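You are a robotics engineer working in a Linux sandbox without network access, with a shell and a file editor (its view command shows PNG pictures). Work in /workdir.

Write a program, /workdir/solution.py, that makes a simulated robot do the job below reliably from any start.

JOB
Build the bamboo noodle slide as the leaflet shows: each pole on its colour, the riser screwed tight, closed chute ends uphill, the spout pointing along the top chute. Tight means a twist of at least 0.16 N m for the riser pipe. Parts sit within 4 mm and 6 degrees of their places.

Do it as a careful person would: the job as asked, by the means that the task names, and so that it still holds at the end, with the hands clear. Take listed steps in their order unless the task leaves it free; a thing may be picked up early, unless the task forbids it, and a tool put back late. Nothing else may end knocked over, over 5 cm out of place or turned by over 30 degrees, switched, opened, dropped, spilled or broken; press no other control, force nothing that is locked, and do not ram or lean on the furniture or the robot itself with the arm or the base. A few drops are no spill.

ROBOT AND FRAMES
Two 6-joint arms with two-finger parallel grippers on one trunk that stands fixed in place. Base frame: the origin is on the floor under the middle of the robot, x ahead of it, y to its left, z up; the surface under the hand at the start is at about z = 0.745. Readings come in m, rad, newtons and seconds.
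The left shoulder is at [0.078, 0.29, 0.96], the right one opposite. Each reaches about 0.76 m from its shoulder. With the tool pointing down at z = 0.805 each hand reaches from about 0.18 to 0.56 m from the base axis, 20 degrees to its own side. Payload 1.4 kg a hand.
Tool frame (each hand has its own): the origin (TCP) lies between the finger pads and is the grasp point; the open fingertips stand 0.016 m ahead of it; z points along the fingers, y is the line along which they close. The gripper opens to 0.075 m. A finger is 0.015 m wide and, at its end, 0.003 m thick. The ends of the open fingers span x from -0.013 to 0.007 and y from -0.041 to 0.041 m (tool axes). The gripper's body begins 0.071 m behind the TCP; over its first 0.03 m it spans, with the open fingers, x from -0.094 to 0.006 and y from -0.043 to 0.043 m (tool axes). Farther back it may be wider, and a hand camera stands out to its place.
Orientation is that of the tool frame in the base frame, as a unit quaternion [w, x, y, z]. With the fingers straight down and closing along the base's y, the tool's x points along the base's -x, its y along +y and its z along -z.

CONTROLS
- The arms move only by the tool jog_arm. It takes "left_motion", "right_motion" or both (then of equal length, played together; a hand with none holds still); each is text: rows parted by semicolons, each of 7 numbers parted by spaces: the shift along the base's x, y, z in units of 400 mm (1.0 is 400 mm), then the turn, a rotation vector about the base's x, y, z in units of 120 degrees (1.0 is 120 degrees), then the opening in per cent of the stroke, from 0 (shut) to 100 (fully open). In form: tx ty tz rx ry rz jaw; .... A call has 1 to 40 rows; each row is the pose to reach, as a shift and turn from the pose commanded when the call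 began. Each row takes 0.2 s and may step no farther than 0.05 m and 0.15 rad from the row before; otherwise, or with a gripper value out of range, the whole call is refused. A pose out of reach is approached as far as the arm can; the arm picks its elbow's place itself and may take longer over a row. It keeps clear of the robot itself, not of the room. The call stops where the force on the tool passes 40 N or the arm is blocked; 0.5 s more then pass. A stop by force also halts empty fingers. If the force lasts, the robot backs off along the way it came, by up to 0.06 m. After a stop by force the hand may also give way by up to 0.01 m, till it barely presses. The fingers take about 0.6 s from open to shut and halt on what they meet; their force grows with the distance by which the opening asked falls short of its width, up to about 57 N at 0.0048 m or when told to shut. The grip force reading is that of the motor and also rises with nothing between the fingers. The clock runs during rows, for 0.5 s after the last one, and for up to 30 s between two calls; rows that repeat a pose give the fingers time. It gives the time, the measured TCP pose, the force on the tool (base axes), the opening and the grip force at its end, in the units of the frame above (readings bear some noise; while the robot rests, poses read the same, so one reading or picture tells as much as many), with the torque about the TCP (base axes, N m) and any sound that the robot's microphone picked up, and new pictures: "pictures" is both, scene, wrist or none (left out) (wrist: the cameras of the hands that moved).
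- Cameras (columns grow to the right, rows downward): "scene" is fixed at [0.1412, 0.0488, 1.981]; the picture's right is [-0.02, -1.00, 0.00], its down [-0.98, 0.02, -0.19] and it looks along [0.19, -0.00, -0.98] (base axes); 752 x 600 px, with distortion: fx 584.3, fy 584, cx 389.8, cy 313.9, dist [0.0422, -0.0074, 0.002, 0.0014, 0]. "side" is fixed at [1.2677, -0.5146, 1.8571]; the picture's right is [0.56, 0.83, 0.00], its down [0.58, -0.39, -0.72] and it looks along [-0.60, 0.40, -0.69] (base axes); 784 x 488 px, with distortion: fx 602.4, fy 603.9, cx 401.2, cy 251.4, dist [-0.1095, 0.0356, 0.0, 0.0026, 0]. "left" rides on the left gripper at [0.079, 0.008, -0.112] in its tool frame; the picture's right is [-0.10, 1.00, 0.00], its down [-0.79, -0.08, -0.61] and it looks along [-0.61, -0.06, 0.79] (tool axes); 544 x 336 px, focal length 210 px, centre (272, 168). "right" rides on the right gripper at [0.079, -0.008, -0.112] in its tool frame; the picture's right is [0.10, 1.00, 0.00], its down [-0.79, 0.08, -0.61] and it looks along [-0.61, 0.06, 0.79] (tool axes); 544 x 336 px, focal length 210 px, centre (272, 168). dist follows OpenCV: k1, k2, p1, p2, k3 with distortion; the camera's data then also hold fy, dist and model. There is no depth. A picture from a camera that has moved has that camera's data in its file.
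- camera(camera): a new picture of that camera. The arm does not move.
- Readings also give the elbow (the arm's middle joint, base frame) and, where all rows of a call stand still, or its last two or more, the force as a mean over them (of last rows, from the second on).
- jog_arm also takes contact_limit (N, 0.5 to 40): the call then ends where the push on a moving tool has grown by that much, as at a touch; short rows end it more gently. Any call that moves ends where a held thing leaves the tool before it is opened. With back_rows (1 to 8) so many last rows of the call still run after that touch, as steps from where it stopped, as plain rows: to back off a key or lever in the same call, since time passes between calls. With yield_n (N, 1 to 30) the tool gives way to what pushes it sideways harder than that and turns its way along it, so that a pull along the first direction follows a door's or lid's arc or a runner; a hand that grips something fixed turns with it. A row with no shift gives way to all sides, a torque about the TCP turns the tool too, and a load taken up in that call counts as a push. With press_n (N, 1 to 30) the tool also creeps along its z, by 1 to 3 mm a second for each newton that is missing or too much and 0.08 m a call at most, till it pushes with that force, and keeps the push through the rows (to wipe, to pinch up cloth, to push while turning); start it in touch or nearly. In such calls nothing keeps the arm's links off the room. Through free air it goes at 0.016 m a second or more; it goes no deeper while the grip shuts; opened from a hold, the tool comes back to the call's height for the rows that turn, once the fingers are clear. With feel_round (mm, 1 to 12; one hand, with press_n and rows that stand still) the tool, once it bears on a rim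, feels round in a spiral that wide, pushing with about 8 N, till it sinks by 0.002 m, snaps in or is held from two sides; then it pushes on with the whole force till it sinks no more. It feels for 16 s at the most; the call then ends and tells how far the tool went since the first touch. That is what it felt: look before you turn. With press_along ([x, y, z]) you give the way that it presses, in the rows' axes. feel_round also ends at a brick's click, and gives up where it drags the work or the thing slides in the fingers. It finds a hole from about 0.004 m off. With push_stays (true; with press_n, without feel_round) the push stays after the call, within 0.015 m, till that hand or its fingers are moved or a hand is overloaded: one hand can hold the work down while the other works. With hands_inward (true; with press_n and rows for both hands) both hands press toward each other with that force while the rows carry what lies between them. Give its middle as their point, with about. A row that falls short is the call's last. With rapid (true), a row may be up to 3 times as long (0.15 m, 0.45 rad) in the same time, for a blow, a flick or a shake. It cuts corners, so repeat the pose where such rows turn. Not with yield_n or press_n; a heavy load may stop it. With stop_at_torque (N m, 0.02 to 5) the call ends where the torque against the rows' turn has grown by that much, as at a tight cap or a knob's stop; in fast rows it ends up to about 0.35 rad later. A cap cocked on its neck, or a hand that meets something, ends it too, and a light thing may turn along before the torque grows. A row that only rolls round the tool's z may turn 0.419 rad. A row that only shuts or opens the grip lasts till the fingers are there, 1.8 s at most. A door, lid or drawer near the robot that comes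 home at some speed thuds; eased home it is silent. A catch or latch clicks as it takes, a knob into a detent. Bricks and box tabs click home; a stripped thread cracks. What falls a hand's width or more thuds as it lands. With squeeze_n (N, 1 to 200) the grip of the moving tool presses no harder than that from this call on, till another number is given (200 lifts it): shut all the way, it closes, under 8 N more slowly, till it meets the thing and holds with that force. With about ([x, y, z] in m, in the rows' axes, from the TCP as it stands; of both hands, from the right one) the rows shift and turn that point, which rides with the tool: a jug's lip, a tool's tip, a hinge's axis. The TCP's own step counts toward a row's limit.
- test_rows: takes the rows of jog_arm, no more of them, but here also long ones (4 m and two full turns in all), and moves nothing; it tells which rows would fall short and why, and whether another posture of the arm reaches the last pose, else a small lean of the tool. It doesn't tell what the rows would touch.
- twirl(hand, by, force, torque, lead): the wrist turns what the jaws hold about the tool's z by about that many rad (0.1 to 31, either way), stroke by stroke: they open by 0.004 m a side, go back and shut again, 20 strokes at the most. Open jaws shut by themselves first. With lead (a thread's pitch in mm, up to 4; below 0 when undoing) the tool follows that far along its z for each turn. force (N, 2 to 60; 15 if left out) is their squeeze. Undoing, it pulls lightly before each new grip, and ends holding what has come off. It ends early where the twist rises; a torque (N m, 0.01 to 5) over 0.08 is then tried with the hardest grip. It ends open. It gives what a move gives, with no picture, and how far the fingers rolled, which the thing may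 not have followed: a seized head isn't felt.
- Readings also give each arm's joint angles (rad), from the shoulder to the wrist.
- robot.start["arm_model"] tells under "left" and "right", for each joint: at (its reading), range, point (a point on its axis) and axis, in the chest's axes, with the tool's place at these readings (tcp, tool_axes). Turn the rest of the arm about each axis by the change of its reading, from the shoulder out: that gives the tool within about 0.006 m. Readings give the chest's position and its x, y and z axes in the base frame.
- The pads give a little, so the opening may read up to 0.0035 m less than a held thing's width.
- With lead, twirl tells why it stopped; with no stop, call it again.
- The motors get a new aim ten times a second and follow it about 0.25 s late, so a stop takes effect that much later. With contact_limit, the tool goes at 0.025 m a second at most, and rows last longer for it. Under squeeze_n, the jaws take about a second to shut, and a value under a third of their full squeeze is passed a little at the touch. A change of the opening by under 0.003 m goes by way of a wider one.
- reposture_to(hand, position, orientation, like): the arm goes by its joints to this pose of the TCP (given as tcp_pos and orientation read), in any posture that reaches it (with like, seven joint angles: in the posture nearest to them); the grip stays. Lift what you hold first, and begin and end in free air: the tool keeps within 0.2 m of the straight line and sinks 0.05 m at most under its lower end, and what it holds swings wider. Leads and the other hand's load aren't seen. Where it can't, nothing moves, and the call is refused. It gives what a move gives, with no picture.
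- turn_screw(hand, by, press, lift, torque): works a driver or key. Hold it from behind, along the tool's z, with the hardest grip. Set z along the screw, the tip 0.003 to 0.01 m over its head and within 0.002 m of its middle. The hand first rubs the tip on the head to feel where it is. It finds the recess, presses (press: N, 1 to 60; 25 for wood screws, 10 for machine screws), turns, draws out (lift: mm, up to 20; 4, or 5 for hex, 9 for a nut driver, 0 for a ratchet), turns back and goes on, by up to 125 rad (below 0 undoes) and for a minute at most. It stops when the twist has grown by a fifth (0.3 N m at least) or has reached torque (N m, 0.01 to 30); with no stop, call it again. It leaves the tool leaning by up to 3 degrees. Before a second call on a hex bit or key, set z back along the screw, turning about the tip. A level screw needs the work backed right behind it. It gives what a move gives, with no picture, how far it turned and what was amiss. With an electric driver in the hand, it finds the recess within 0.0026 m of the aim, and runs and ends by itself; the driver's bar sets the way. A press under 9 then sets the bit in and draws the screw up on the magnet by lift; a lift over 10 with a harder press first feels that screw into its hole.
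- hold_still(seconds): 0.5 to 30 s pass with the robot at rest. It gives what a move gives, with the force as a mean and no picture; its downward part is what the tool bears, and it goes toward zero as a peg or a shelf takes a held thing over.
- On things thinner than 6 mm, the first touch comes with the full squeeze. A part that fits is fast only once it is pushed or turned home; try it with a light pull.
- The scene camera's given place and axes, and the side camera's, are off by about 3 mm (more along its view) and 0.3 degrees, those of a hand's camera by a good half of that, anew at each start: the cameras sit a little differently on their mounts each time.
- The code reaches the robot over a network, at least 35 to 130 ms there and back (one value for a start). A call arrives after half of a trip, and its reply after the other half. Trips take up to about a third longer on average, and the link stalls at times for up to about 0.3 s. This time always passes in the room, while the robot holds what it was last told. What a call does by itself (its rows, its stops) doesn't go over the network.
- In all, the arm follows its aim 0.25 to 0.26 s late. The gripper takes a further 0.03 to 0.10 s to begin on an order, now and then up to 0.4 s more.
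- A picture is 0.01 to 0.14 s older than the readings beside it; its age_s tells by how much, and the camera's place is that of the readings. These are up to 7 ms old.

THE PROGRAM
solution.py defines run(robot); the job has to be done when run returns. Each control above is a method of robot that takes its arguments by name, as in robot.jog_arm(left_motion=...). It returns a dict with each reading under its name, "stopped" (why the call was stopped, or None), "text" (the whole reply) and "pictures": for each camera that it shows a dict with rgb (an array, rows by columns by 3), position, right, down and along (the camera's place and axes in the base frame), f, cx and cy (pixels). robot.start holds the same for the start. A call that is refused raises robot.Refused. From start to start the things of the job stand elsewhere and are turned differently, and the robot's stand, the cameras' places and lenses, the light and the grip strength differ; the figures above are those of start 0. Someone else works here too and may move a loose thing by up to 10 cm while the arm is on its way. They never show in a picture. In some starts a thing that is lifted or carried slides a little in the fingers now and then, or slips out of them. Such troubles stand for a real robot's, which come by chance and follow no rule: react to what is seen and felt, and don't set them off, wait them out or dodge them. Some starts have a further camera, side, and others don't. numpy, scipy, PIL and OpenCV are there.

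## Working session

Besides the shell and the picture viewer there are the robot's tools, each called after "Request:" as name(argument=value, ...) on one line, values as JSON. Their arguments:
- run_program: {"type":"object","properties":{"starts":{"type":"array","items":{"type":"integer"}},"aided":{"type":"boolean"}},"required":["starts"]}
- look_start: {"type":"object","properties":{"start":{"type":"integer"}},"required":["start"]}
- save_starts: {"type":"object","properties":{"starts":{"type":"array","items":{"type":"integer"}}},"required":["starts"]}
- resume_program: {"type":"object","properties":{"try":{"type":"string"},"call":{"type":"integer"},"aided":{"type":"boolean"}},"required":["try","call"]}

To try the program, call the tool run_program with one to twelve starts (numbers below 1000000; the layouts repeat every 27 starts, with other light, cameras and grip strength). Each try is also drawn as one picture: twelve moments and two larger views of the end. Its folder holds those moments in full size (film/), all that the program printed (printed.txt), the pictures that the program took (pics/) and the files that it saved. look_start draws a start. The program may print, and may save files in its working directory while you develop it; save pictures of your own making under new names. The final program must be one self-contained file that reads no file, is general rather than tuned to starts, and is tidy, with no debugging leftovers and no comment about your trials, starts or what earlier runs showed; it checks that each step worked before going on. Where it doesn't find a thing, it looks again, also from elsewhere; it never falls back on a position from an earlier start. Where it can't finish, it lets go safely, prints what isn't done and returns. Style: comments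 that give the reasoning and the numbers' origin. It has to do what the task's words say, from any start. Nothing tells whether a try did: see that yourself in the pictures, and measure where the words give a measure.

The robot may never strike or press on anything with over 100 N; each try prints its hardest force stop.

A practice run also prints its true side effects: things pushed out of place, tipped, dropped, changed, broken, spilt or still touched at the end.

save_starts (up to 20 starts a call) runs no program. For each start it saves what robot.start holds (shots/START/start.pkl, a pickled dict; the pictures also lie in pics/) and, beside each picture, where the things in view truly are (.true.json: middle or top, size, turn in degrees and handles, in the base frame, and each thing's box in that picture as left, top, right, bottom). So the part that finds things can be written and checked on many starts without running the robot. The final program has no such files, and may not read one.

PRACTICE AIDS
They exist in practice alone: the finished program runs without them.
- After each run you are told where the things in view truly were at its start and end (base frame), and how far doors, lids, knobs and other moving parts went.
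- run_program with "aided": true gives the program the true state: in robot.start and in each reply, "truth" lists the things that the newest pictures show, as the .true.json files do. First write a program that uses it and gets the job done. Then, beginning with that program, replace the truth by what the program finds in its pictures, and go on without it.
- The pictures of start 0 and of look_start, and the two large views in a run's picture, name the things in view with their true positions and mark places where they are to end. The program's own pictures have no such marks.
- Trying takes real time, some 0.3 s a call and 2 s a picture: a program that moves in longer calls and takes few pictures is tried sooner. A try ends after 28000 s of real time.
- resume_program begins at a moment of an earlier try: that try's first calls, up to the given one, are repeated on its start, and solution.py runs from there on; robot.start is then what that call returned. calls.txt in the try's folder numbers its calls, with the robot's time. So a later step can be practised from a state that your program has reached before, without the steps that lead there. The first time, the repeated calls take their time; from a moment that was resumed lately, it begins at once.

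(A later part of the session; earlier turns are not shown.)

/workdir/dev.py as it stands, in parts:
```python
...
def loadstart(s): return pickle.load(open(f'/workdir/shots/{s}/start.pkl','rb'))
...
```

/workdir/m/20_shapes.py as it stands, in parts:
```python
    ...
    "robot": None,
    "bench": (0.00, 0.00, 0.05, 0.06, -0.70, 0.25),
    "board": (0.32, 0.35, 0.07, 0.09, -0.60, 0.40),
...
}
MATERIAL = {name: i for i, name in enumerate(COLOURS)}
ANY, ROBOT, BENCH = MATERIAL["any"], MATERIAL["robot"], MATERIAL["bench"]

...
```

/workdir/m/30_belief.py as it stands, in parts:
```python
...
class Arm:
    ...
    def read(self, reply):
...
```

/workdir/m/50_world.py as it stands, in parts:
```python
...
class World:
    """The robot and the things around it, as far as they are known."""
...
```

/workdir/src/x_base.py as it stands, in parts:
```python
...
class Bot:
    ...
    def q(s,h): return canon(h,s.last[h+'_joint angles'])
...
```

```bash
cd /workdir && cat dev.py aid.py t.py mont.py; cat src/x_base.py | head -80; ls runs/006_start0 runs/005_start4 | head -40; head -c 1500 runs/006_start0/calls.txt
```

```text
import glob,pickle,json,time,sys
for f in sorted(glob.glob('/workdir/m/[1-8]*.py')): exec(compile(open(f).read(),f,'exec'))
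exec(open('/workdir/aid.py').read())
def loadstart(s): return pickle.load(open(f'/workdir/shots/{s}/start.pkl','rb'))
def truth(s):
    T={}
    for f in glob.glob(f'/workdir/shots/{s}/pics/*.true.json'):
        for t in json.load(open(f))['things']: T[(t['name'],tuple(t['centre']))]=t
    return list(T.values())
def sheet(ims,cols,out='/workdir/v/m.png'):
    h=max(i.shape[0] for i in ims);w=max(i.shape[1] for i in ims);W=np.zeros((h*((len(ims)+cols-1)//cols),w*cols,3),np.uint8)
    for k,i in enumerate(ims): W[k//cols*h:k//cols*h+i.shape[0],k%cols*w:k%cols*w+i.shape[1]]=i
    cv2.imwrite(out,W)
np.set_printoptions(precision=4,suppress=True,linewidth=170)
def overlay(w,view,sc=2,text=''):
    im=cv2.resize((255*(view.rgb[:,:,::-1]/255)**.7).astype(np.uint8),None,fx=sc,fy=sc,interpolation=cv2.INTER_CUBIC)
    sh=w.scenery();rays=w.rays(view,sh)
    for i,(s,T) in enumerate(sh):
        t=Trace(rays,i,s,T)
        if t.count:
            t.scan(2);ok=(np.minimum(2.5*t.score,1)*np.exp(-(t.offset/1.3)**2)).max(1)>.4
            for u,o,tl in zip(t.uv,ok,t.telling): cv2.circle(im,tuple(int(v) for v in((u+.5)*sc-.5)*16),12,(255,255,0) if o else (255,0,255) if tl else (160,160,160),-1,cv2.LINE_AA,4)
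    cv2.putText(im,text,(4,14),0,.5,(0,255,255),1)
    return im
def true_poses(w,tr):
    """upright things only"""
    out={};k=0
    for t in tr:
        n=t['name'];c=t['centre'];a=t['yaw']*DEG;z=t['foot_top_z'][0]
        if n=='slide board': out[w.board]=shift(c[0],c[1],.763)@turn(2,a+PI/2)@shift(-.008)
        elif 'pole' in n: out[w.poles[n.split()[0]]]=shift(c[0],c[1],z)
        elif n=='chute fork': out[w.forks[k]]=shift(c[0],c[1],z)@turn(2,a);k+=1
        elif 'chute' in n: out[w.chutes[n.split()[0]]]=shift(c[0],c[1],z)@turn(2,a)
        elif 'spout' in n: out[w.spout]=shift(c[0],c[1],z)@turn(2,a)@shift(-.0265)
        elif 'tub' in n: out[w.tub]=shift(c[0],c[1],z)
    return out
def from_truth(w,tr):
    P=true_poses(w,tr)
    if all(p in P for p in w.poles.values()):
        d=P[w.poles['blue']][:3,3]+P[w.poles['yellow']][:3,3]-P[w.poles['white']][:3,3]-P[w.poles['black']][:3,3]
        c=sum(P[w.poles[k]][:3,3] for k in('blue','yellow','white','black'))/4
        P[w.rack]=shift(c[0],c[1],TABLE_Z)@turn(2,math.atan2(d[1],d[0])-PI/2);P[w.riser]=P[w.rack]@shift(.03,0,.02)
    for b,T in P.items(): b.put(None,T,np.zeros((6,6)));b.loosen(b.lying(.001,.01))
    return P
exec(open('dev.py').read())
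ims=[]
for s in map(int,sys.argv[1:]):
    st=loadstart(s);w=World(st);t0=time.time()
    V=[w.view(c,st['pictures'][c]) for c in('scene','side') if c in st['pictures']]
    find_all(w,V);t1=time.time()
    n1=len(w.known())
    V+=[w.view(c,st['pictures'][c]) for c in('left','right')]
    for v in V: w.observe(v)
    find_all(w,V)
    P=true_poses(w,truth(s));out=[]
    for b in w.things:
        if b.T is None: out.append(b.name+':MISSING');continue
        if b in P or b.name=='fork':
            c=[T for k,T in P.items() if k.name==b.name];T=min(c,key=lambda T:norm(T[:3,3]-b.pose()[:3,3]))
            d=norm(T[:3,3]-b.pose()[:3,3])*1e3;a=abs(wrap(heading(T)-heading(b.pose()),b.kind.period))/DEG if b.kind.period else 0
            if d>4 or a>4: out.append('%s:%.0fmm/%.0fdeg(c%.2f e%.2f)'%(b.name,d,a,*(b.found[2:] if hasattr(b,'found') else(0,0))))
    F=[b for b in w.things if hasattr(b,'found')];lo=min(F,key=lambda b:b.found.edges);lc=min(F,key=lambda b:b.found.cover)
    print(s,len(V),'%.0f+%.0fs'%(t1-t0,time.time()-t1),n1,'leaf',w.leaflet.T[:2,3].round(2) if w.leaflet.T is not None else None,'low e',lo.name,round(lo.found.edges,2),'c',lc.name,round(lc.found.cover,2),out,flush=True)
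    ims.append(overlay(w,V[0],1.3,str(s)))
sheet(ims[:4],2)
import sys
from PIL import Image,ImageDraw
def mont(files,out,cols=2,scale=1.5,crop=None):
    ims=[]
    for f in files:
        im=Image.open(f).convert('RGB')
        if crop: im=im.crop(crop)
        im=im.resize((int(im.width*scale),int(im.height*scale)),Image.LANCZOS)
        ImageDraw.Draw(im).text((3,3),f.split('/')[-1],fill='cyan');ims.append(im)
    w=max(i.width for i in ims);h=max(i.height for i in ims)
    W=Image.new('RGB',(w*cols,h*((len(ims)+cols-1)//cols)))
    for k,im in enumerate(ims): W.paste(im,((k%cols)*w,(k//cols)*h))
    W.save(out)
if __name__=='__main__':
    cols=int(sys.argv[1]);sc=float(sys.argv[2]);crop=None if sys.argv[3]=='-' else tuple(map(int,sys.argv[3].split(',')))
    mont(sys.argv[4:],'v/m.png',cols,sc,crop)
import math, pickle, time
import numpy as np, cv2
from scipy.spatial.transform import Rotation as Rot
np.set_printoptions(precision=4,suppress=True,linewidth=170)
SIDE={'left':1.0,'right':-1.0}
LO=np.array([-2.58,-1.53589,0.03491,-1.53589,-1.53589,-2.05949]);HI=np.array([2.58,2.05949,3.05433,1.53589,1.53589,2.05949])
def rot(v): return cv2.Rodrigues(np.asarray(v,float))[0]
def rotvec(R): return Rot.from_matrix(R).as_rotvec()
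def pose(R=None,p=(0,0,0)):
    T=np.eye(4)
    if R is not None: T[:3,:3]=R
    T[:3,3]=p; return T
def inv(T): return pose(T[:3,:3].T,-T[:3,:3].T@T[:3,3])
def rx(a): return rot([a,0,0])
def ry(a): return rot([0,a,0])
def rz(a): return rot([0,0,a])
def canon(hand,j):
    s=-SIDE[hand]
    return np.array([s*j[0],j[1],j[3],j[4],s*(j[5]-math.pi/2),s*j[6]])
def frames(hand,q):
    F=[pose(rz(q[0]),[0.06,0.3*SIDE[hand],0.96])]
    for R,p in((ry(q[1]),[0.02,0,0]),(ry(q[2]),[0,0,0.264]),(ry(q[3]),[-0.06,0,0.245]),(rx(q[4]),[0,0,0.074]),(rz(q[5]),[0,0,0]),(None,[0.044,0,0.1663])):
        F.append(F[-1]@pose(R,p))
    return F
def fk(hand,q): return frames(hand,q)[-1]
L2=math.hypot(.06,.245);A2=math.atan2(.06,.245)
def ik(hand,T,margin=0.0):
    R=T[:3,:3];w=T[:3,3]-R@[0.044,0,0.1663]-[0.06,0.3*SIDE[hand],0.96]
    q1=math.atan2(w[1],w[0]);M=rz(-q1)@R
    q5=-math.asin(np.clip(M[1,2],-1,1));ph=math.atan2(M[0,2],M[2,2])
    if ph<-math.pi/2: ph+=2*math.pi
    q6=math.atan2(M[1,0],M[1,1])
    r=math.hypot(w[0],w[1])-0.02-0.074*math.sin(ph);z=w[2]-0.074*math.cos(ph)
    c=(r*r+z*z-.264**2-L2**2)/(2*.264*L2)
    if abs(c)>1: return None
    e=math.acos(c);q2=math.atan2(r,z)-math.atan2(L2*math.sin(e),.264+L2*math.cos(e))
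    q=np.array([q1,q2,e+A2,ph-q2-e-A2,q5,q6])
    if (q<LO+margin).any() or (q>HI-margin).any(): return None
    return q
DOWN=np.diag([-1.,1,-1])
def aim(yaw,tilt,roll=0): return rz(math.radians(yaw))@ry(-math.radians(tilt))@DOWN@rz(math.radians(roll))
def tcp(r,hand):
    w,x,y,z=r[hand+'_orientation'];return pose(Rot.from_quat([x,y,z,w]).as_matrix(),r[hand+'_tcp_pos'])
def campose(p): return pose(np.array([p['right'],p['down'],p['along']]).T,p['position'])
class Bot:
    def __init__(s,robot,cmd=None):
        s.r=robot;s.last=robot.start;s.log=[]
        s.cmd={h:tcp(s.last,h) for h in SIDE};s.jaw={h:100 if s.last[h+'_gripper_width']>.07 else 0 for h in SIDE}
        if cmd: s.cmd.update(cmd)
        s.rec('start',s.last)
    def rec(s,tag,r):
        s.log.append(dict(tag=tag,cmd={h:s.cmd[h].copy() for h in SIDE},r={k:v for k,v in r.items() if k not in('scene','left','right','side')}))
    def save(s): pickle.dump(s.log,open('log.pkl','wb'))
    def q(s,h): return canon(h,s.last[h+'_joint angles'])
    def T(s,h): return fk(h,s.q(h))
    def rows(s,h,Ts,jaw=None,tag='',**kw):
        if jaw is not None: s.jaw[h]=jaw
        pics=kw.pop('pictures',None)
        for i in range(0,len(Ts),40):
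            C=s.cmd[h];part=Ts[i:i+40]
            txt=';'.join(' '.join('%.5f'%v for v in [*((T[:3,3]-C[:3,3])/0.4),*(rotvec(T[:3,:3]@C[:3,:3].T)/math.radians(120)),s.jaw[h]]) for T in part)
            if pics and i+40>=len(Ts): kw['pictures']=pics
            r=s.r.jog_arm(**{h+'_motion':txt},**kw);s.last=r;s.cmd[h]=part[-1].copy()
            if r['stopped']:
                print('STOP',r['stopped']);s.cmd[h]=tcp(r,h);s.rec(tag,r);return r
            s.rec(tag,r)
        return r
    def line(s,h,T,step=0.04,ang=0.12,hold=0,**kw):
        C=s.cmd[h];d=T[:3,3]-C[:3,3];w=rotvec(T[:3,:3]@C[:3,:3].T)
        n=max(1,math.ceil(max(np.linalg.norm(d)/step,np.linalg.norm(w)/ang)))
        return s.rows(h,[pose(rot(w*k/n)@C[:3,:3],C[:3,3]+d*k/n) for k in range(1,n+1)]+[T]*hold,**kw)
    def joint(s,h,T,hold=1,**kw):
        a=ik(h,s.cmd[h],-0.2);b=ik(h,T)
        if b is None: print('unreachable',h,T[:3,3]);return None
        n=1
        while True:
            Ts=[fk(h,a+(b-a)*k/n) for k in range(n+1)]
            if all(np.linalg.norm(x[:3,3]-y[:3,3])<.04 and np.linalg.norm(rotvec(x[:3,:3]@y[:3,:3].T))<.13 for x,y in zip(Ts,Ts[1:])): break
            n+=1
        return s.rows(h,Ts[1:]+[T]*hold,**kw)
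runs/005_start4:
calls.txt
film
film.png
log.pkl
pics
printed.txt
solution.py

runs/006_start0:
calls.txt
film
film.png
log.pkl
pics
printed.txt
solution.py
1 2.0 s jog_arm
2 2.7 s jog_arm
3 4.3 s jog_arm
4 7.8 s hold_still
5 8.6 s jog_arm
6 9.3 s jog_arm
7 10.1 s jog_arm
8 10.8 s jog_arm
9 11.6 s jog_arm
10 12.4 s jog_arm
11 13.1 s jog_arm
12 13.9 s jog_arm
13 14.6 s jog_arm
14 15.4 s jog_arm
15 16.1 s jog_arm
16 16.9 s jog_arm
17 17.6 s jog_arm
18 18.4 s jog_arm
19 19.1 s jog_arm
20 19.9 s jog_arm
21 20.6 s jog_arm
22 21.4 s jog_arm
23 22.2 s jog_arm
24 22.9 s jog_arm
25 23.7 s jog_arm
26 24.4 s jog_arm
27 25.2 s jog_arm
28 25.9 s jog_arm
29 26.7 s jog_arm
30 27.4 s jog_arm
31 28.2 s jog_arm
32 29.0 s jog_arm
33 29.8 s jog_arm
34 30.5 s jog_arm
35 31.3 s jog_arm
36 32.0 s jog_arm
37 32.8 s jog_arm
38 33.8 s jog_arm
39 34.5 s jog_arm
40 35.3 s jog_arm
41 36.1 s jog_arm
42 36.9 s jog_arm
43 37.6 s jog_arm
44 38.4 s jog_arm
45 39.1 s jog_arm
46 39.9 s jog_arm
47 40.6 s jog_arm
48 41.4 s jog_arm
49 42.2 s jog_arm
50 43.0 s jog_arm
51 43.8 s jog_arm
52 44.5 s jog_arm
53 45.3 s jog_arm
54 46.0 s jog_arm
55 46.8 s jog_arm
```

View /workdir/start0/pics/000_scene.png

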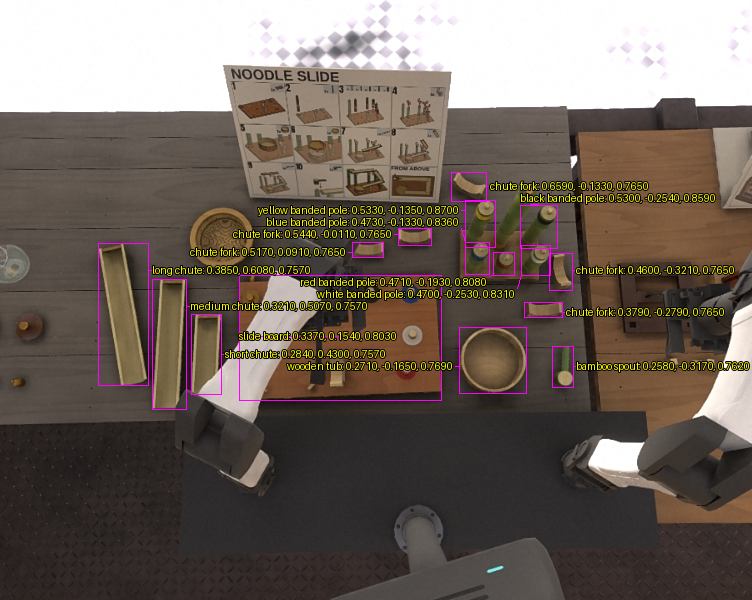

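View /workdir/start0/pics/000_side.png

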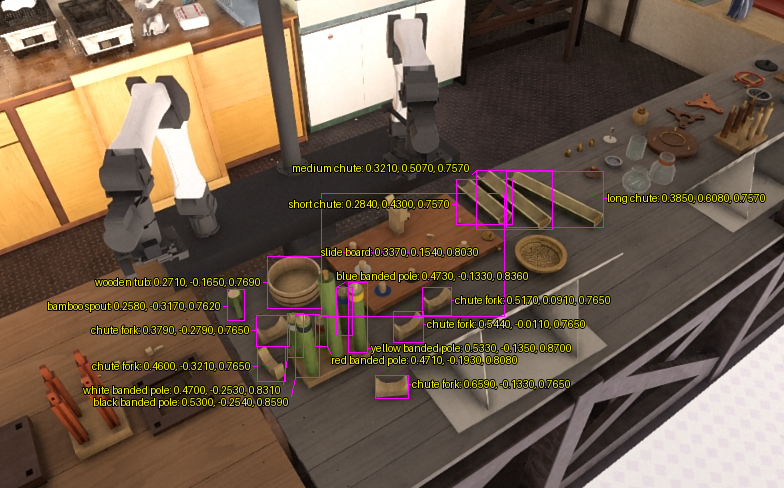

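```bash
cd /workdir && ls runs/004_start0/pics/*.png | wc -l; ls runs/004_start0/pics/*.png | xargs -n1 basename | tr '\n' ' '; ls v; python3 - <<'E'
import pickle
L=pickle.load(open('runs/006_start0/log.pkl','rb'))
for k in (1,4):
    r=L[k]['r'];print(r.keys());print(r['text'])
E
```

```text
34
000_left.png 000_right.png 000_scene.png 000_side.png 002_left.png 003_left.png 005_left.png 006_left.png 007_left.png 008_left.png 010_left.png 011_left.png 012_left.png 015_left.png 016_left.png 017_left.png 018_left.png 020_left.png 021_left.png 022_left.png 024_left.png 025_left.png 026_left.png 028_left.png 029_right.png 030_right.png 031_right.png 033_right.png 034_right.png 035_right.png 037_right.png 038_right.png 039_scene.png 040_side.png all0.png
all1.png
all2.png
leaf.png
m.png
m1.png
scene.png
w.png
dict_keys(['stopped', 'text', 'clock', 'left_tcp_pos', 'left_orientation', 'left_wrist_force', 'left_moment', 'left_gripper_width', 'left_grip_force', 'left_joint angles', 'left_elbow', 'right_tcp_pos', 'right_orientation', 'right_wrist_force', 'right_moment', 'right_gripper_width', 'right_grip_force', 'right_joint angles', 'right_elbow', "left joints allow a turn about the tool's z of", 'chest position', 'chest axes', 'truth', 'pictures'])
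clock: 2.0
left_tcp_pos: [0.4198, 0.1985, 0.9781]
left_orientation: [0.338, 0.083, 0.937, -0.031]
left_wrist_force: [2.2, -0.4, 1.0]
left_moment: [-0.01, 0.13, -0.01]
left_gripper_width: 0.075
left_grip_force: 0.0
left_joint angles: [0.298, -0.059, 0.0, 1.998, 0.513, 1.648, 0.096]
left_elbow: [0.0642, 0.299, 1.2241]
right_tcp_pos: [0.2616, -0.4598, 0.997]
right_orientation: [0.003, 0.003, 1.0, -0.007]
right_wrist_force: [1.4, -0.4, -0.3]
right_moment: [-0.01, -0.02, 0.01]
right_gripper_width: 0.075
right_grip_force: 0.1
right_joint angles: [-0.572, 0.07, 0.0, 1.684, 1.375, 1.58, -0.567]
right_elbow: [0.0918, -0.3209, 1.2229]
left joints allow a turn about the tool's z of: [2.269, -1.92]
chest position: [-0.0, 0.0001, 0.9601]
chest axes: [[1.0, 0.0, 0.0], [0.0, 1.0, 0.0], [0.0, 0.0, 1.0]]
dict_keys(['stopped', 'text', 'clock', 'left_tcp_pos', 'left_orientation', 'left_wrist_force', 'left_mean force', 'left_moment', 'left_gripper_width', 'left_grip_force', 'left_joint angles', 'left_elbow', 'right_tcp_pos', 'right_orientation', 'right_wrist_force', 'right_mean force', 'right_moment', 'right_gripper_width', 'right_grip_force', 'right_joint angles', 'right_elbow', "left joints allow a turn about the tool's z of", 'chest position', 'chest axes', 'truth', 'pictures'])
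clock: 8.6
left_tcp_pos: [0.4197, 0.1986, 0.9779]
left_orientation: [0.338, 0.083, 0.937, -0.031]
left_wrist_force: [1.7, -1.4, 0.0]
left_mean force: [1.72, -0.88, 0.77]
left_moment: [-0.04, 0.04, 0.0]
left_gripper_width: 0.075
left_grip_force: 0.0
left_joint angles: [0.298, -0.059, 0.0, 1.998, 0.513, 1.648, 0.096]
left_elbow: [0.0642, 0.299, 1.2241]
right_tcp_pos: [0.2616, -0.4598, 0.997]
right_orientation: [0.003, 0.003, 1.0, -0.007]
right_wrist_force: [-0.8, 0.7, -0.7]
right_mean force: [-0.23, 0.0, -0.01]
right_moment: [0.02, -0.03, -0.04]
right_gripper_width: 0.075
right_grip_force: 0.1
right_joint angles: [-0.572, 0.07, 0.0, 1.684, 1.375, 1.58, -0.567]
right_elbow: [0.0918, -0.3209, 1.2229]
left joints allow a turn about the tool's z of: [2.269, -1.92]
chest position: [-0.0, 0.0001, 0.9601]
chest axes: [[1.0, 0.0, 0.0], [0.0, 1.0, 0.0], [0.0, 0.0, 1.0]]
```

View /workdir/v/leaf.png

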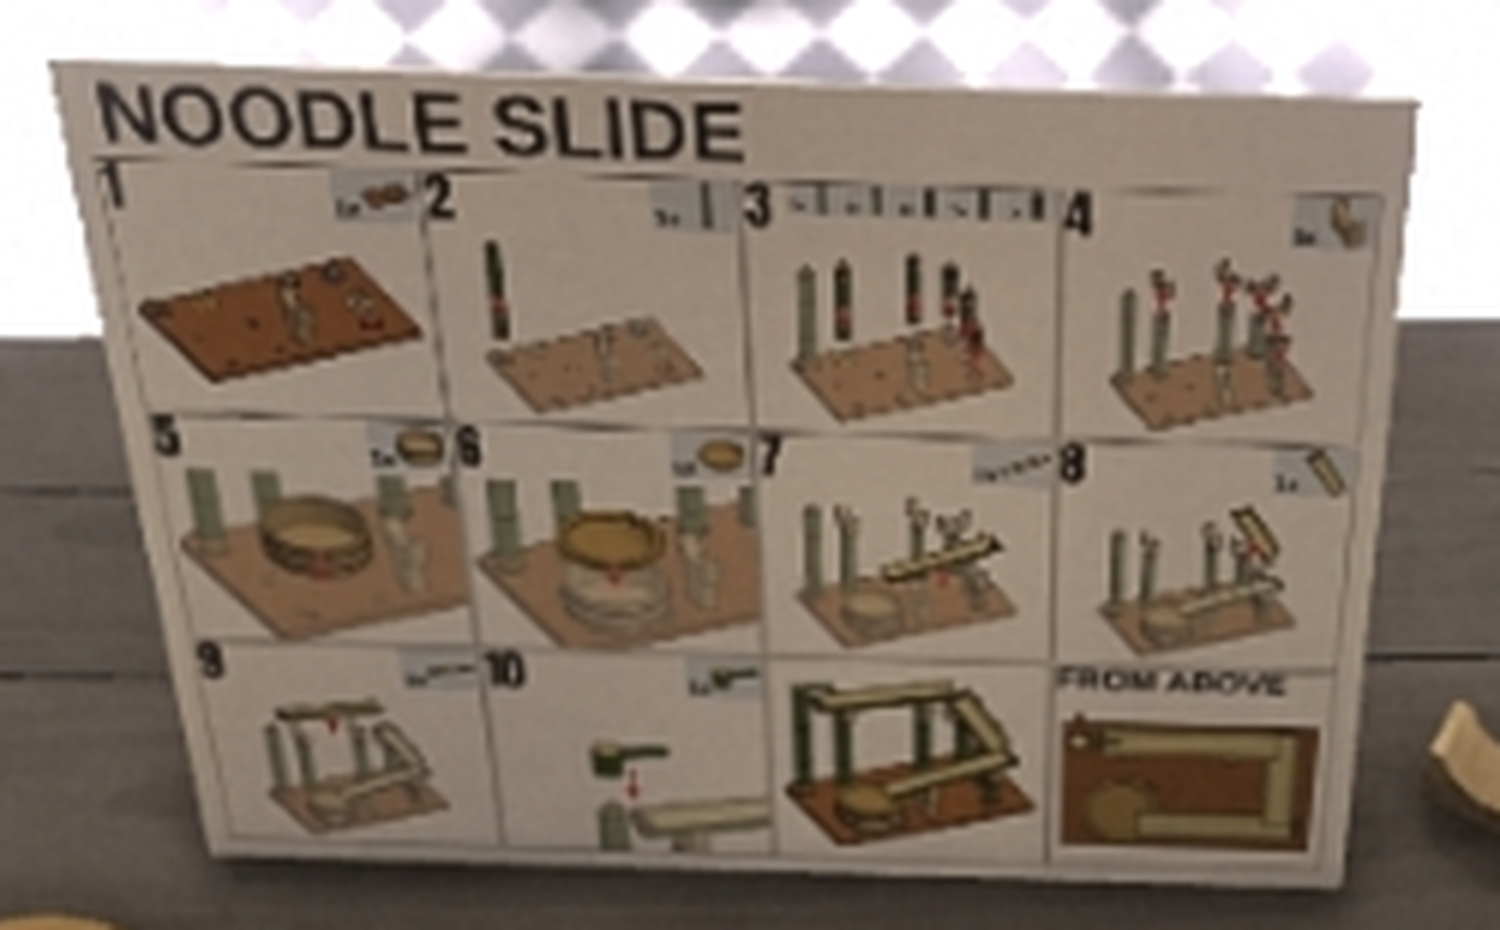

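```bash
cd /workdir && for d in runs/005_start4 runs/005_start8 runs/005_start21; do ls -l --time-style=full-iso $d/solution.py $d/log.pkl $d/film.png $d/pics/00[0-3]_left.png $(ls $d/pics/*.png | tail -1) | awk '{print $7,$9}'; done; cat runs/005_start4/pics/000_left.json; python3 mont.py 2 1.3 - runs/004_start0/pics/012_left.png runs/004_start0/pics/030_right.png runs/004_start0/pics/035_right.png runs/004_start0/pics/022_left.png
```

```text
00:00:00.000000000 runs/005_start4/film.png
17:30:40.957877908 runs/005_start4/log.pkl
00:00:00.000000000 runs/005_start4/pics/000_left.png
00:00:00.000000000 runs/005_start4/pics/002_left.png
00:00:00.000000000 runs/005_start4/pics/003_left.png
00:00:00.000000000 runs/005_start4/pics/078_left.png
17:28:45.528174199 runs/005_start4/solution.py
00:00:00.000000000 runs/005_start8/film.png
17:30:36.413877742 runs/005_start8/log.pkl
00:00:00.000000000 runs/005_start8/pics/000_left.png
00:00:00.000000000 runs/005_start8/pics/002_left.png
00:00:00.000000000 runs/005_start8/pics/003_left.png
00:00:00.000000000 runs/005_start8/pics/078_left.png
17:28:44.231904716 runs/005_start8/solution.py
00:00:00.000000000 runs/005_start21/film.png
17:30:34.209877661 runs/005_start21/log.pkl
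00:00:00.000000000 runs/005_start21/pics/000_left.png
00:00:00.000000000 runs/005_start21/pics/002_left.png
00:00:00.000000000 runs/005_start21/pics/003_left.png
00:00:00.000000000 runs/005_start21/pics/077_left.png
17:28:45.212473018 runs/005_start21/solution.py
{"position": [0.1892, 0.0573, 1.1107], "right": [0.0988, 0.9951, -0.0011], "down": [0.7838, -0.0771, 0.6163], "along": [0.6132, -0.0618, -0.7875], "f": 209.9, "cx": 272.0, "cy": 168.0, "age_s": 0.049}
```

View /workdir/v/m.png

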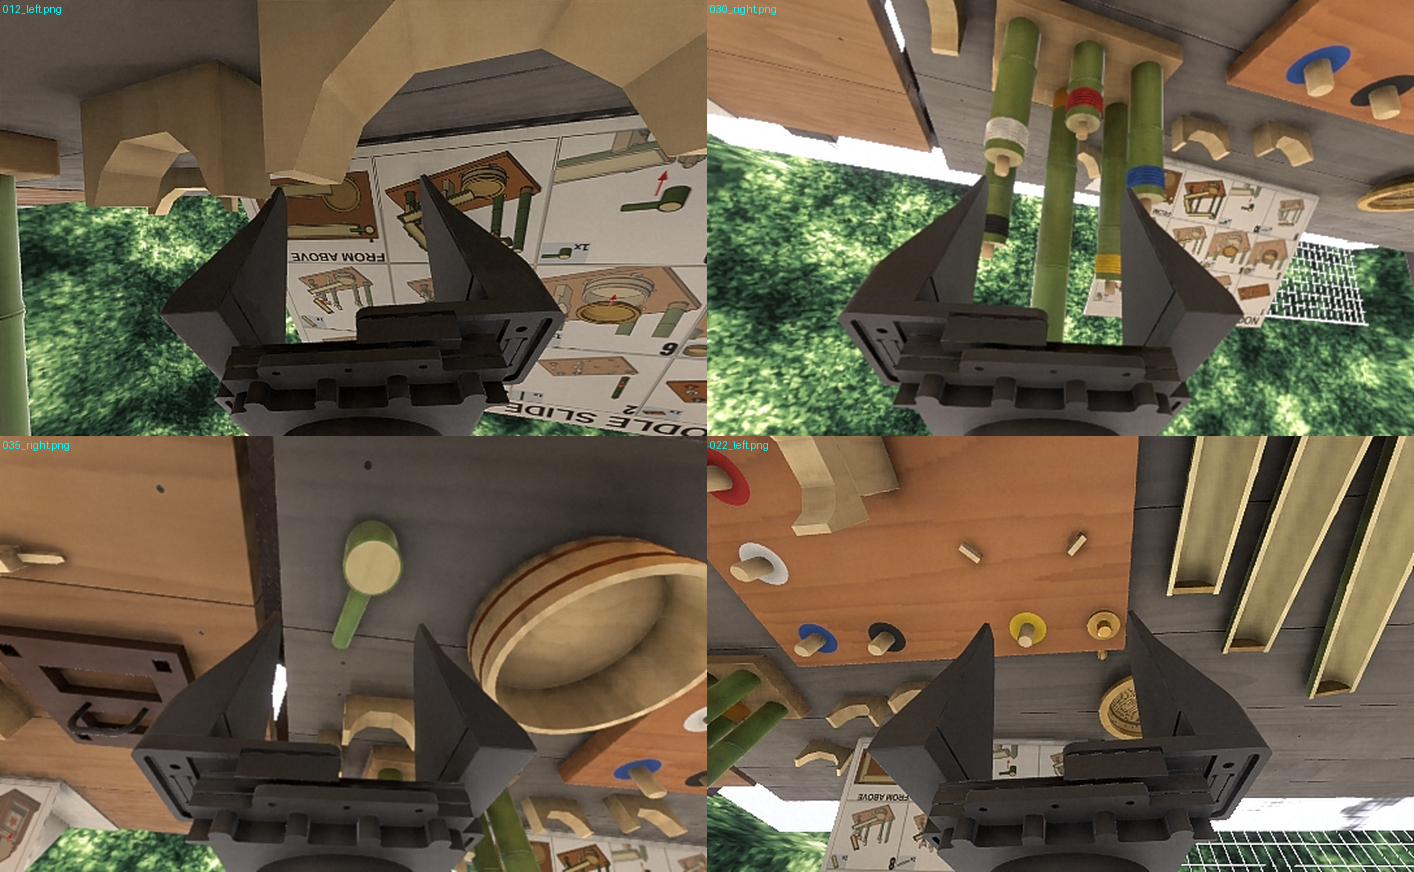

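```bash
cd /workdir && python3 - <<'E'
import re
s=open('m/20_shapes.py').read()
a=s.index('    "bench": (');b=s.index('}\nMATERIAL')
s=s[:a]+'''    "bench": (0.01, 0.01, 0.05, 0.06, -0.80, 0.30),
    "board": (0.335, 0.355, 0.07, 0.09, -0.65, 0.25),
    "wood": (0.11, 0.25, 0.05, 0.08, -0.55, 0.70),
    "red": (1.05, 0.09, 0.25, 0.18, -1.45, -0.50),
    "white": (-0.03, -0.03, 0.06, 0.08, 0.05, 0.90),
    "blue": (-0.45, -0.61, 0.18, 0.18, -0.95, -0.10),
    "black": (-0.01, 0.00, 0.09, 0.12, -1.65, -0.50),
    "yellow": (0.13, 1.08, 0.08, 0.30, -0.20, 0.70),
    "brass": (0.21, 0.60, 0.10, 0.22, -0.85, 0.55),
    "green": (-0.17, 0.57, 0.07, 0.16, -1.00, 0.40),
    "cane": (0.03, 0.27, 0.04, 0.08, -0.25, 0.75),
    "pith": (0.02, 0.23, 0.04, 0.08, 0.10, 0.85),
    "rack": (0.15, 0.30, 0.05, 0.08, -0.70, 0.25),
    "hoop": (0.50, 0.50, 0.25, 0.25, -1.30, 0.00),
    "wicker": (0.15, 0.42, 0.05, 0.10, -0.75, 0.50),
    "paper": (0.00, 0.01, 0.04, 0.06, 0.00, 1.00),
'''+s[b:]
open('m/20_shapes.py','w').write(s)
E
python3 - <<'E'
exec(open('/workdir/dev.py').read())
for s in range(27):
    st=loadstart(s);w=World(st)
    print(s,st['left_tcp_pos'],st['right_tcp_pos'],list(st['pictures']),w.arms[0].q.round(1),w.arms[1].q.round(1))
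E
```

```text
0 [0.2996, 0.1453, 0.9993] [0.2615, -0.4598, 0.997] ['scene', 'right', 'left', 'side'] [-0.5  0.2  1.5  1.4  0.  -0.5] [-0.6  0.1  1.7  1.4  0.  -0.6]
1 [0.3113, 0.1188, 0.9996] [0.3063, -0.3005, 0.9973] ['scene', 'right', 'left', 'side'] [-0.5  0.3  1.4  1.4  0.  -0.5] [ 0.   0.1  1.7  1.4  0.  -0. ]
2 [0.2866, 0.4196, 0.9957] [0.3038, -0.2981, 0.9958] ['scene', 'right', 'left', 'side'] [ 0.4  0.1  1.7  1.4 -0.   0.4] [ 0.   0.1  1.7  1.4 -0.  -0. ]
3 [0.2568, 0.0911, 0.9991] [0.2484, -0.4777, 0.9975] ['scene', 'right', 'left', 'side'] [-0.7  0.2  1.6  1.4  0.  -0.7] [-0.6  0.1  1.7  1.4  0.  -0.6]
4 [0.269, 0.0494, 0.9997] [0.288, -0.2685, 1.0233] ['scene', 'right', 'left', 'side'] [-0.8  0.3  1.4  1.4 -0.  -0.8] [ 0.1  0.   1.6  1.5 -0.   0.1]
5 [0.2653, 0.0688, 0.9999] [0.3062, -0.3004, 0.9969] ['scene', 'right', 'left', 'side'] [-0.7  0.3  1.5  1.4 -0.  -0.7] [ 0.   0.1  1.7  1.4  0.  -0. ]
6 [0.2708, 0.038, 0.9999] [0.306, -0.3003, 0.9973] ['scene', 'right', 'left', 'side'] [-0.8  0.4  1.3  1.5 -0.  -0.8] [-0.   0.1  1.7  1.4 -0.  -0. ]
7 [0.2697, 0.0474, 0.9995] [0.3223, -0.3037, 0.9995] ['scene', 'right', 'left', 'side'] [-0.8  0.3  1.4  1.4 -0.  -0.8] [-0.   0.1  1.6  1.4 -0.  -0. ]
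8 [0.2677, 0.0586, 0.9995] [0.2123, -0.5125, 0.9989] ['scene', 'right', 'left', 'side'] [-0.8  0.3  1.4  1.4 -0.  -0.8] [-0.8  0.1  1.7  1.4  0.  -0.8]
9 [0.2677, 0.0569, 0.9995] [0.3059, -0.3002, 0.9975] ['scene', 'right', 'left', 'side'] [-0.8  0.3  1.4  1.4 -0.  -0.8] [-0.   0.1  1.7  1.4 -0.  -0. ]
10 [0.3086, 0.1267, 0.9996] [0.3019, -0.3, 0.9982] ['scene', 'right', 'left', 'side'] [-0.5  0.3  1.5  1.4  0.  -0.5] [ 0.   0.1  1.7  1.4  0.  -0. ]
11 [0.3059, 0.1299, 0.9995] [0.2518, -0.4738, 0.9982] ['scene', 'right', 'left', 'side'] [-0.5  0.3  1.5  1.4  0.  -0.5] [-0.6  0.1  1.7  1.4  0.  -0.6]
12 [0.262, 0.0764, 0.9993] [0.2518, -0.4782, 0.9969] ['scene', 'right', 'left', 'side'] [-0.7  0.2  1.5  1.4  0.  -0.7] [-0.6  0.1  1.7  1.4  0.  -0.6]
13 [0.2802, 0.436, 0.9977] [0.3064, -0.3007, 0.9976] ['scene', 'right', 'left', 'side'] [ 0.5  0.1  1.7  1.4 -0.   0.5] [-0.   0.1  1.7  1.4 -0.  -0. ]
14 [0.2929, 0.1597, 0.9992] [0.3063, -0.2982, 0.9984] ['scene', 'right', 'left', 'side'] [-0.5  0.1  1.6  1.4  0.  -0.5] [ 0.   0.1  1.7  1.4 -0.  -0. ]
15 [0.2723, -0.0017, 1.0] [0.187, -0.5256, 0.9982] ['scene', 'right', 'left', 'side'] [-0.9  0.5  1.1  1.5  0.  -0.9] [-0.9  0.   1.7  1.4  0.  -0.9]
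16 [0.2727, 0.0095, 1.0006] [0.3085, -0.3021, 0.9977] ['scene', 'right', 'left', 'side'] [-0.8  0.5  1.2  1.5  0.  -0.8] [-0.   0.1  1.7  1.4  0.  -0. ]
17 [0.2673, 0.0583, 0.9997] [0.2219, -0.5068, 0.9989] ['scene', 'right', 'left', 'side'] [-0.8  0.3  1.4  1.4 -0.  -0.8] [-0.8  0.1  1.7  1.4  0.  -0.8]
18 [0.2605, 0.0843, 0.9993] [0.306, -0.2983, 0.9961] ['scene', 'right', 'left', 'side'] [-0.7  0.2  1.5  1.4 -0.  -0.7] [ 0.   0.1  1.7  1.4 -0.  -0. ]
19 [0.261, 0.0783, 0.9994] [0.2297, -0.501, 0.9982] ['scene', 'right', 'left', 'side'] [-0.7  0.2  1.5  1.4  0.  -0.7] [-0.7  0.1  1.7  1.4  0.  -0.7]
20 [0.3013, 0.1417, 0.9993] [0.2645, -0.4567, 0.9978] ['scene', 'right', 'left', 'side'] [-0.5  0.2  1.5  1.4  0.  -0.5] [-0.6  0.1  1.7  1.4  0.  -0.6]
21 [0.2719, -0.0037, 0.9993] [0.2742, -0.2834, 0.9988] ['scene', 'right', 'left', 'side'] [-0.9  0.5  1.1  1.5  0.  -0.9] [ 0.1 -0.1  1.8  1.4 -0.   0.1]
22 [0.2677, 0.0572, 0.9999] [0.2078, -0.5108, 1.0188] ['scene', 'right', 'left', 'side'] [-0.8  0.3  1.4  1.4 -0.  -0.8] [-0.8  0.1  1.6  1.5  0.  -0.8]
23 [0.2973, 0.151, 0.9991] [0.2661, -0.4564, 0.9984] ['scene', 'right', 'left', 'side'] [-0.5  0.2  1.6  1.4  0.  -0.5] [-0.6  0.1  1.7  1.4  0.  -0.6]
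24 [0.27, 0.0435, 0.9998] [0.3061, -0.2981, 0.9968] ['scene', 'right', 'left', 'side'] [-0.8  0.3  1.3  1.5 -0.  -0.8] [ 0.   0.1  1.7  1.4 -0.  -0. ]
25 [0.2989, 0.1497, 0.9993] [0.2561, -0.4656, 0.9963] ['scene', 'right', 'left', 'side'] [-0.5  0.2  1.5  1.4 -0.  -0.5] [-0.6  0.1  1.7  1.4  0.  -0.6]
26 [0.2698, 0.0376, 0.9996] [0.2322, -0.4945, 0.9986] ['scene', 'right', 'left', 'side'] [-0.8  0.4  1.3  1.5  0.  -0.8] [-0.7  0.1  1.7  1.4  0.  -0.7]
```

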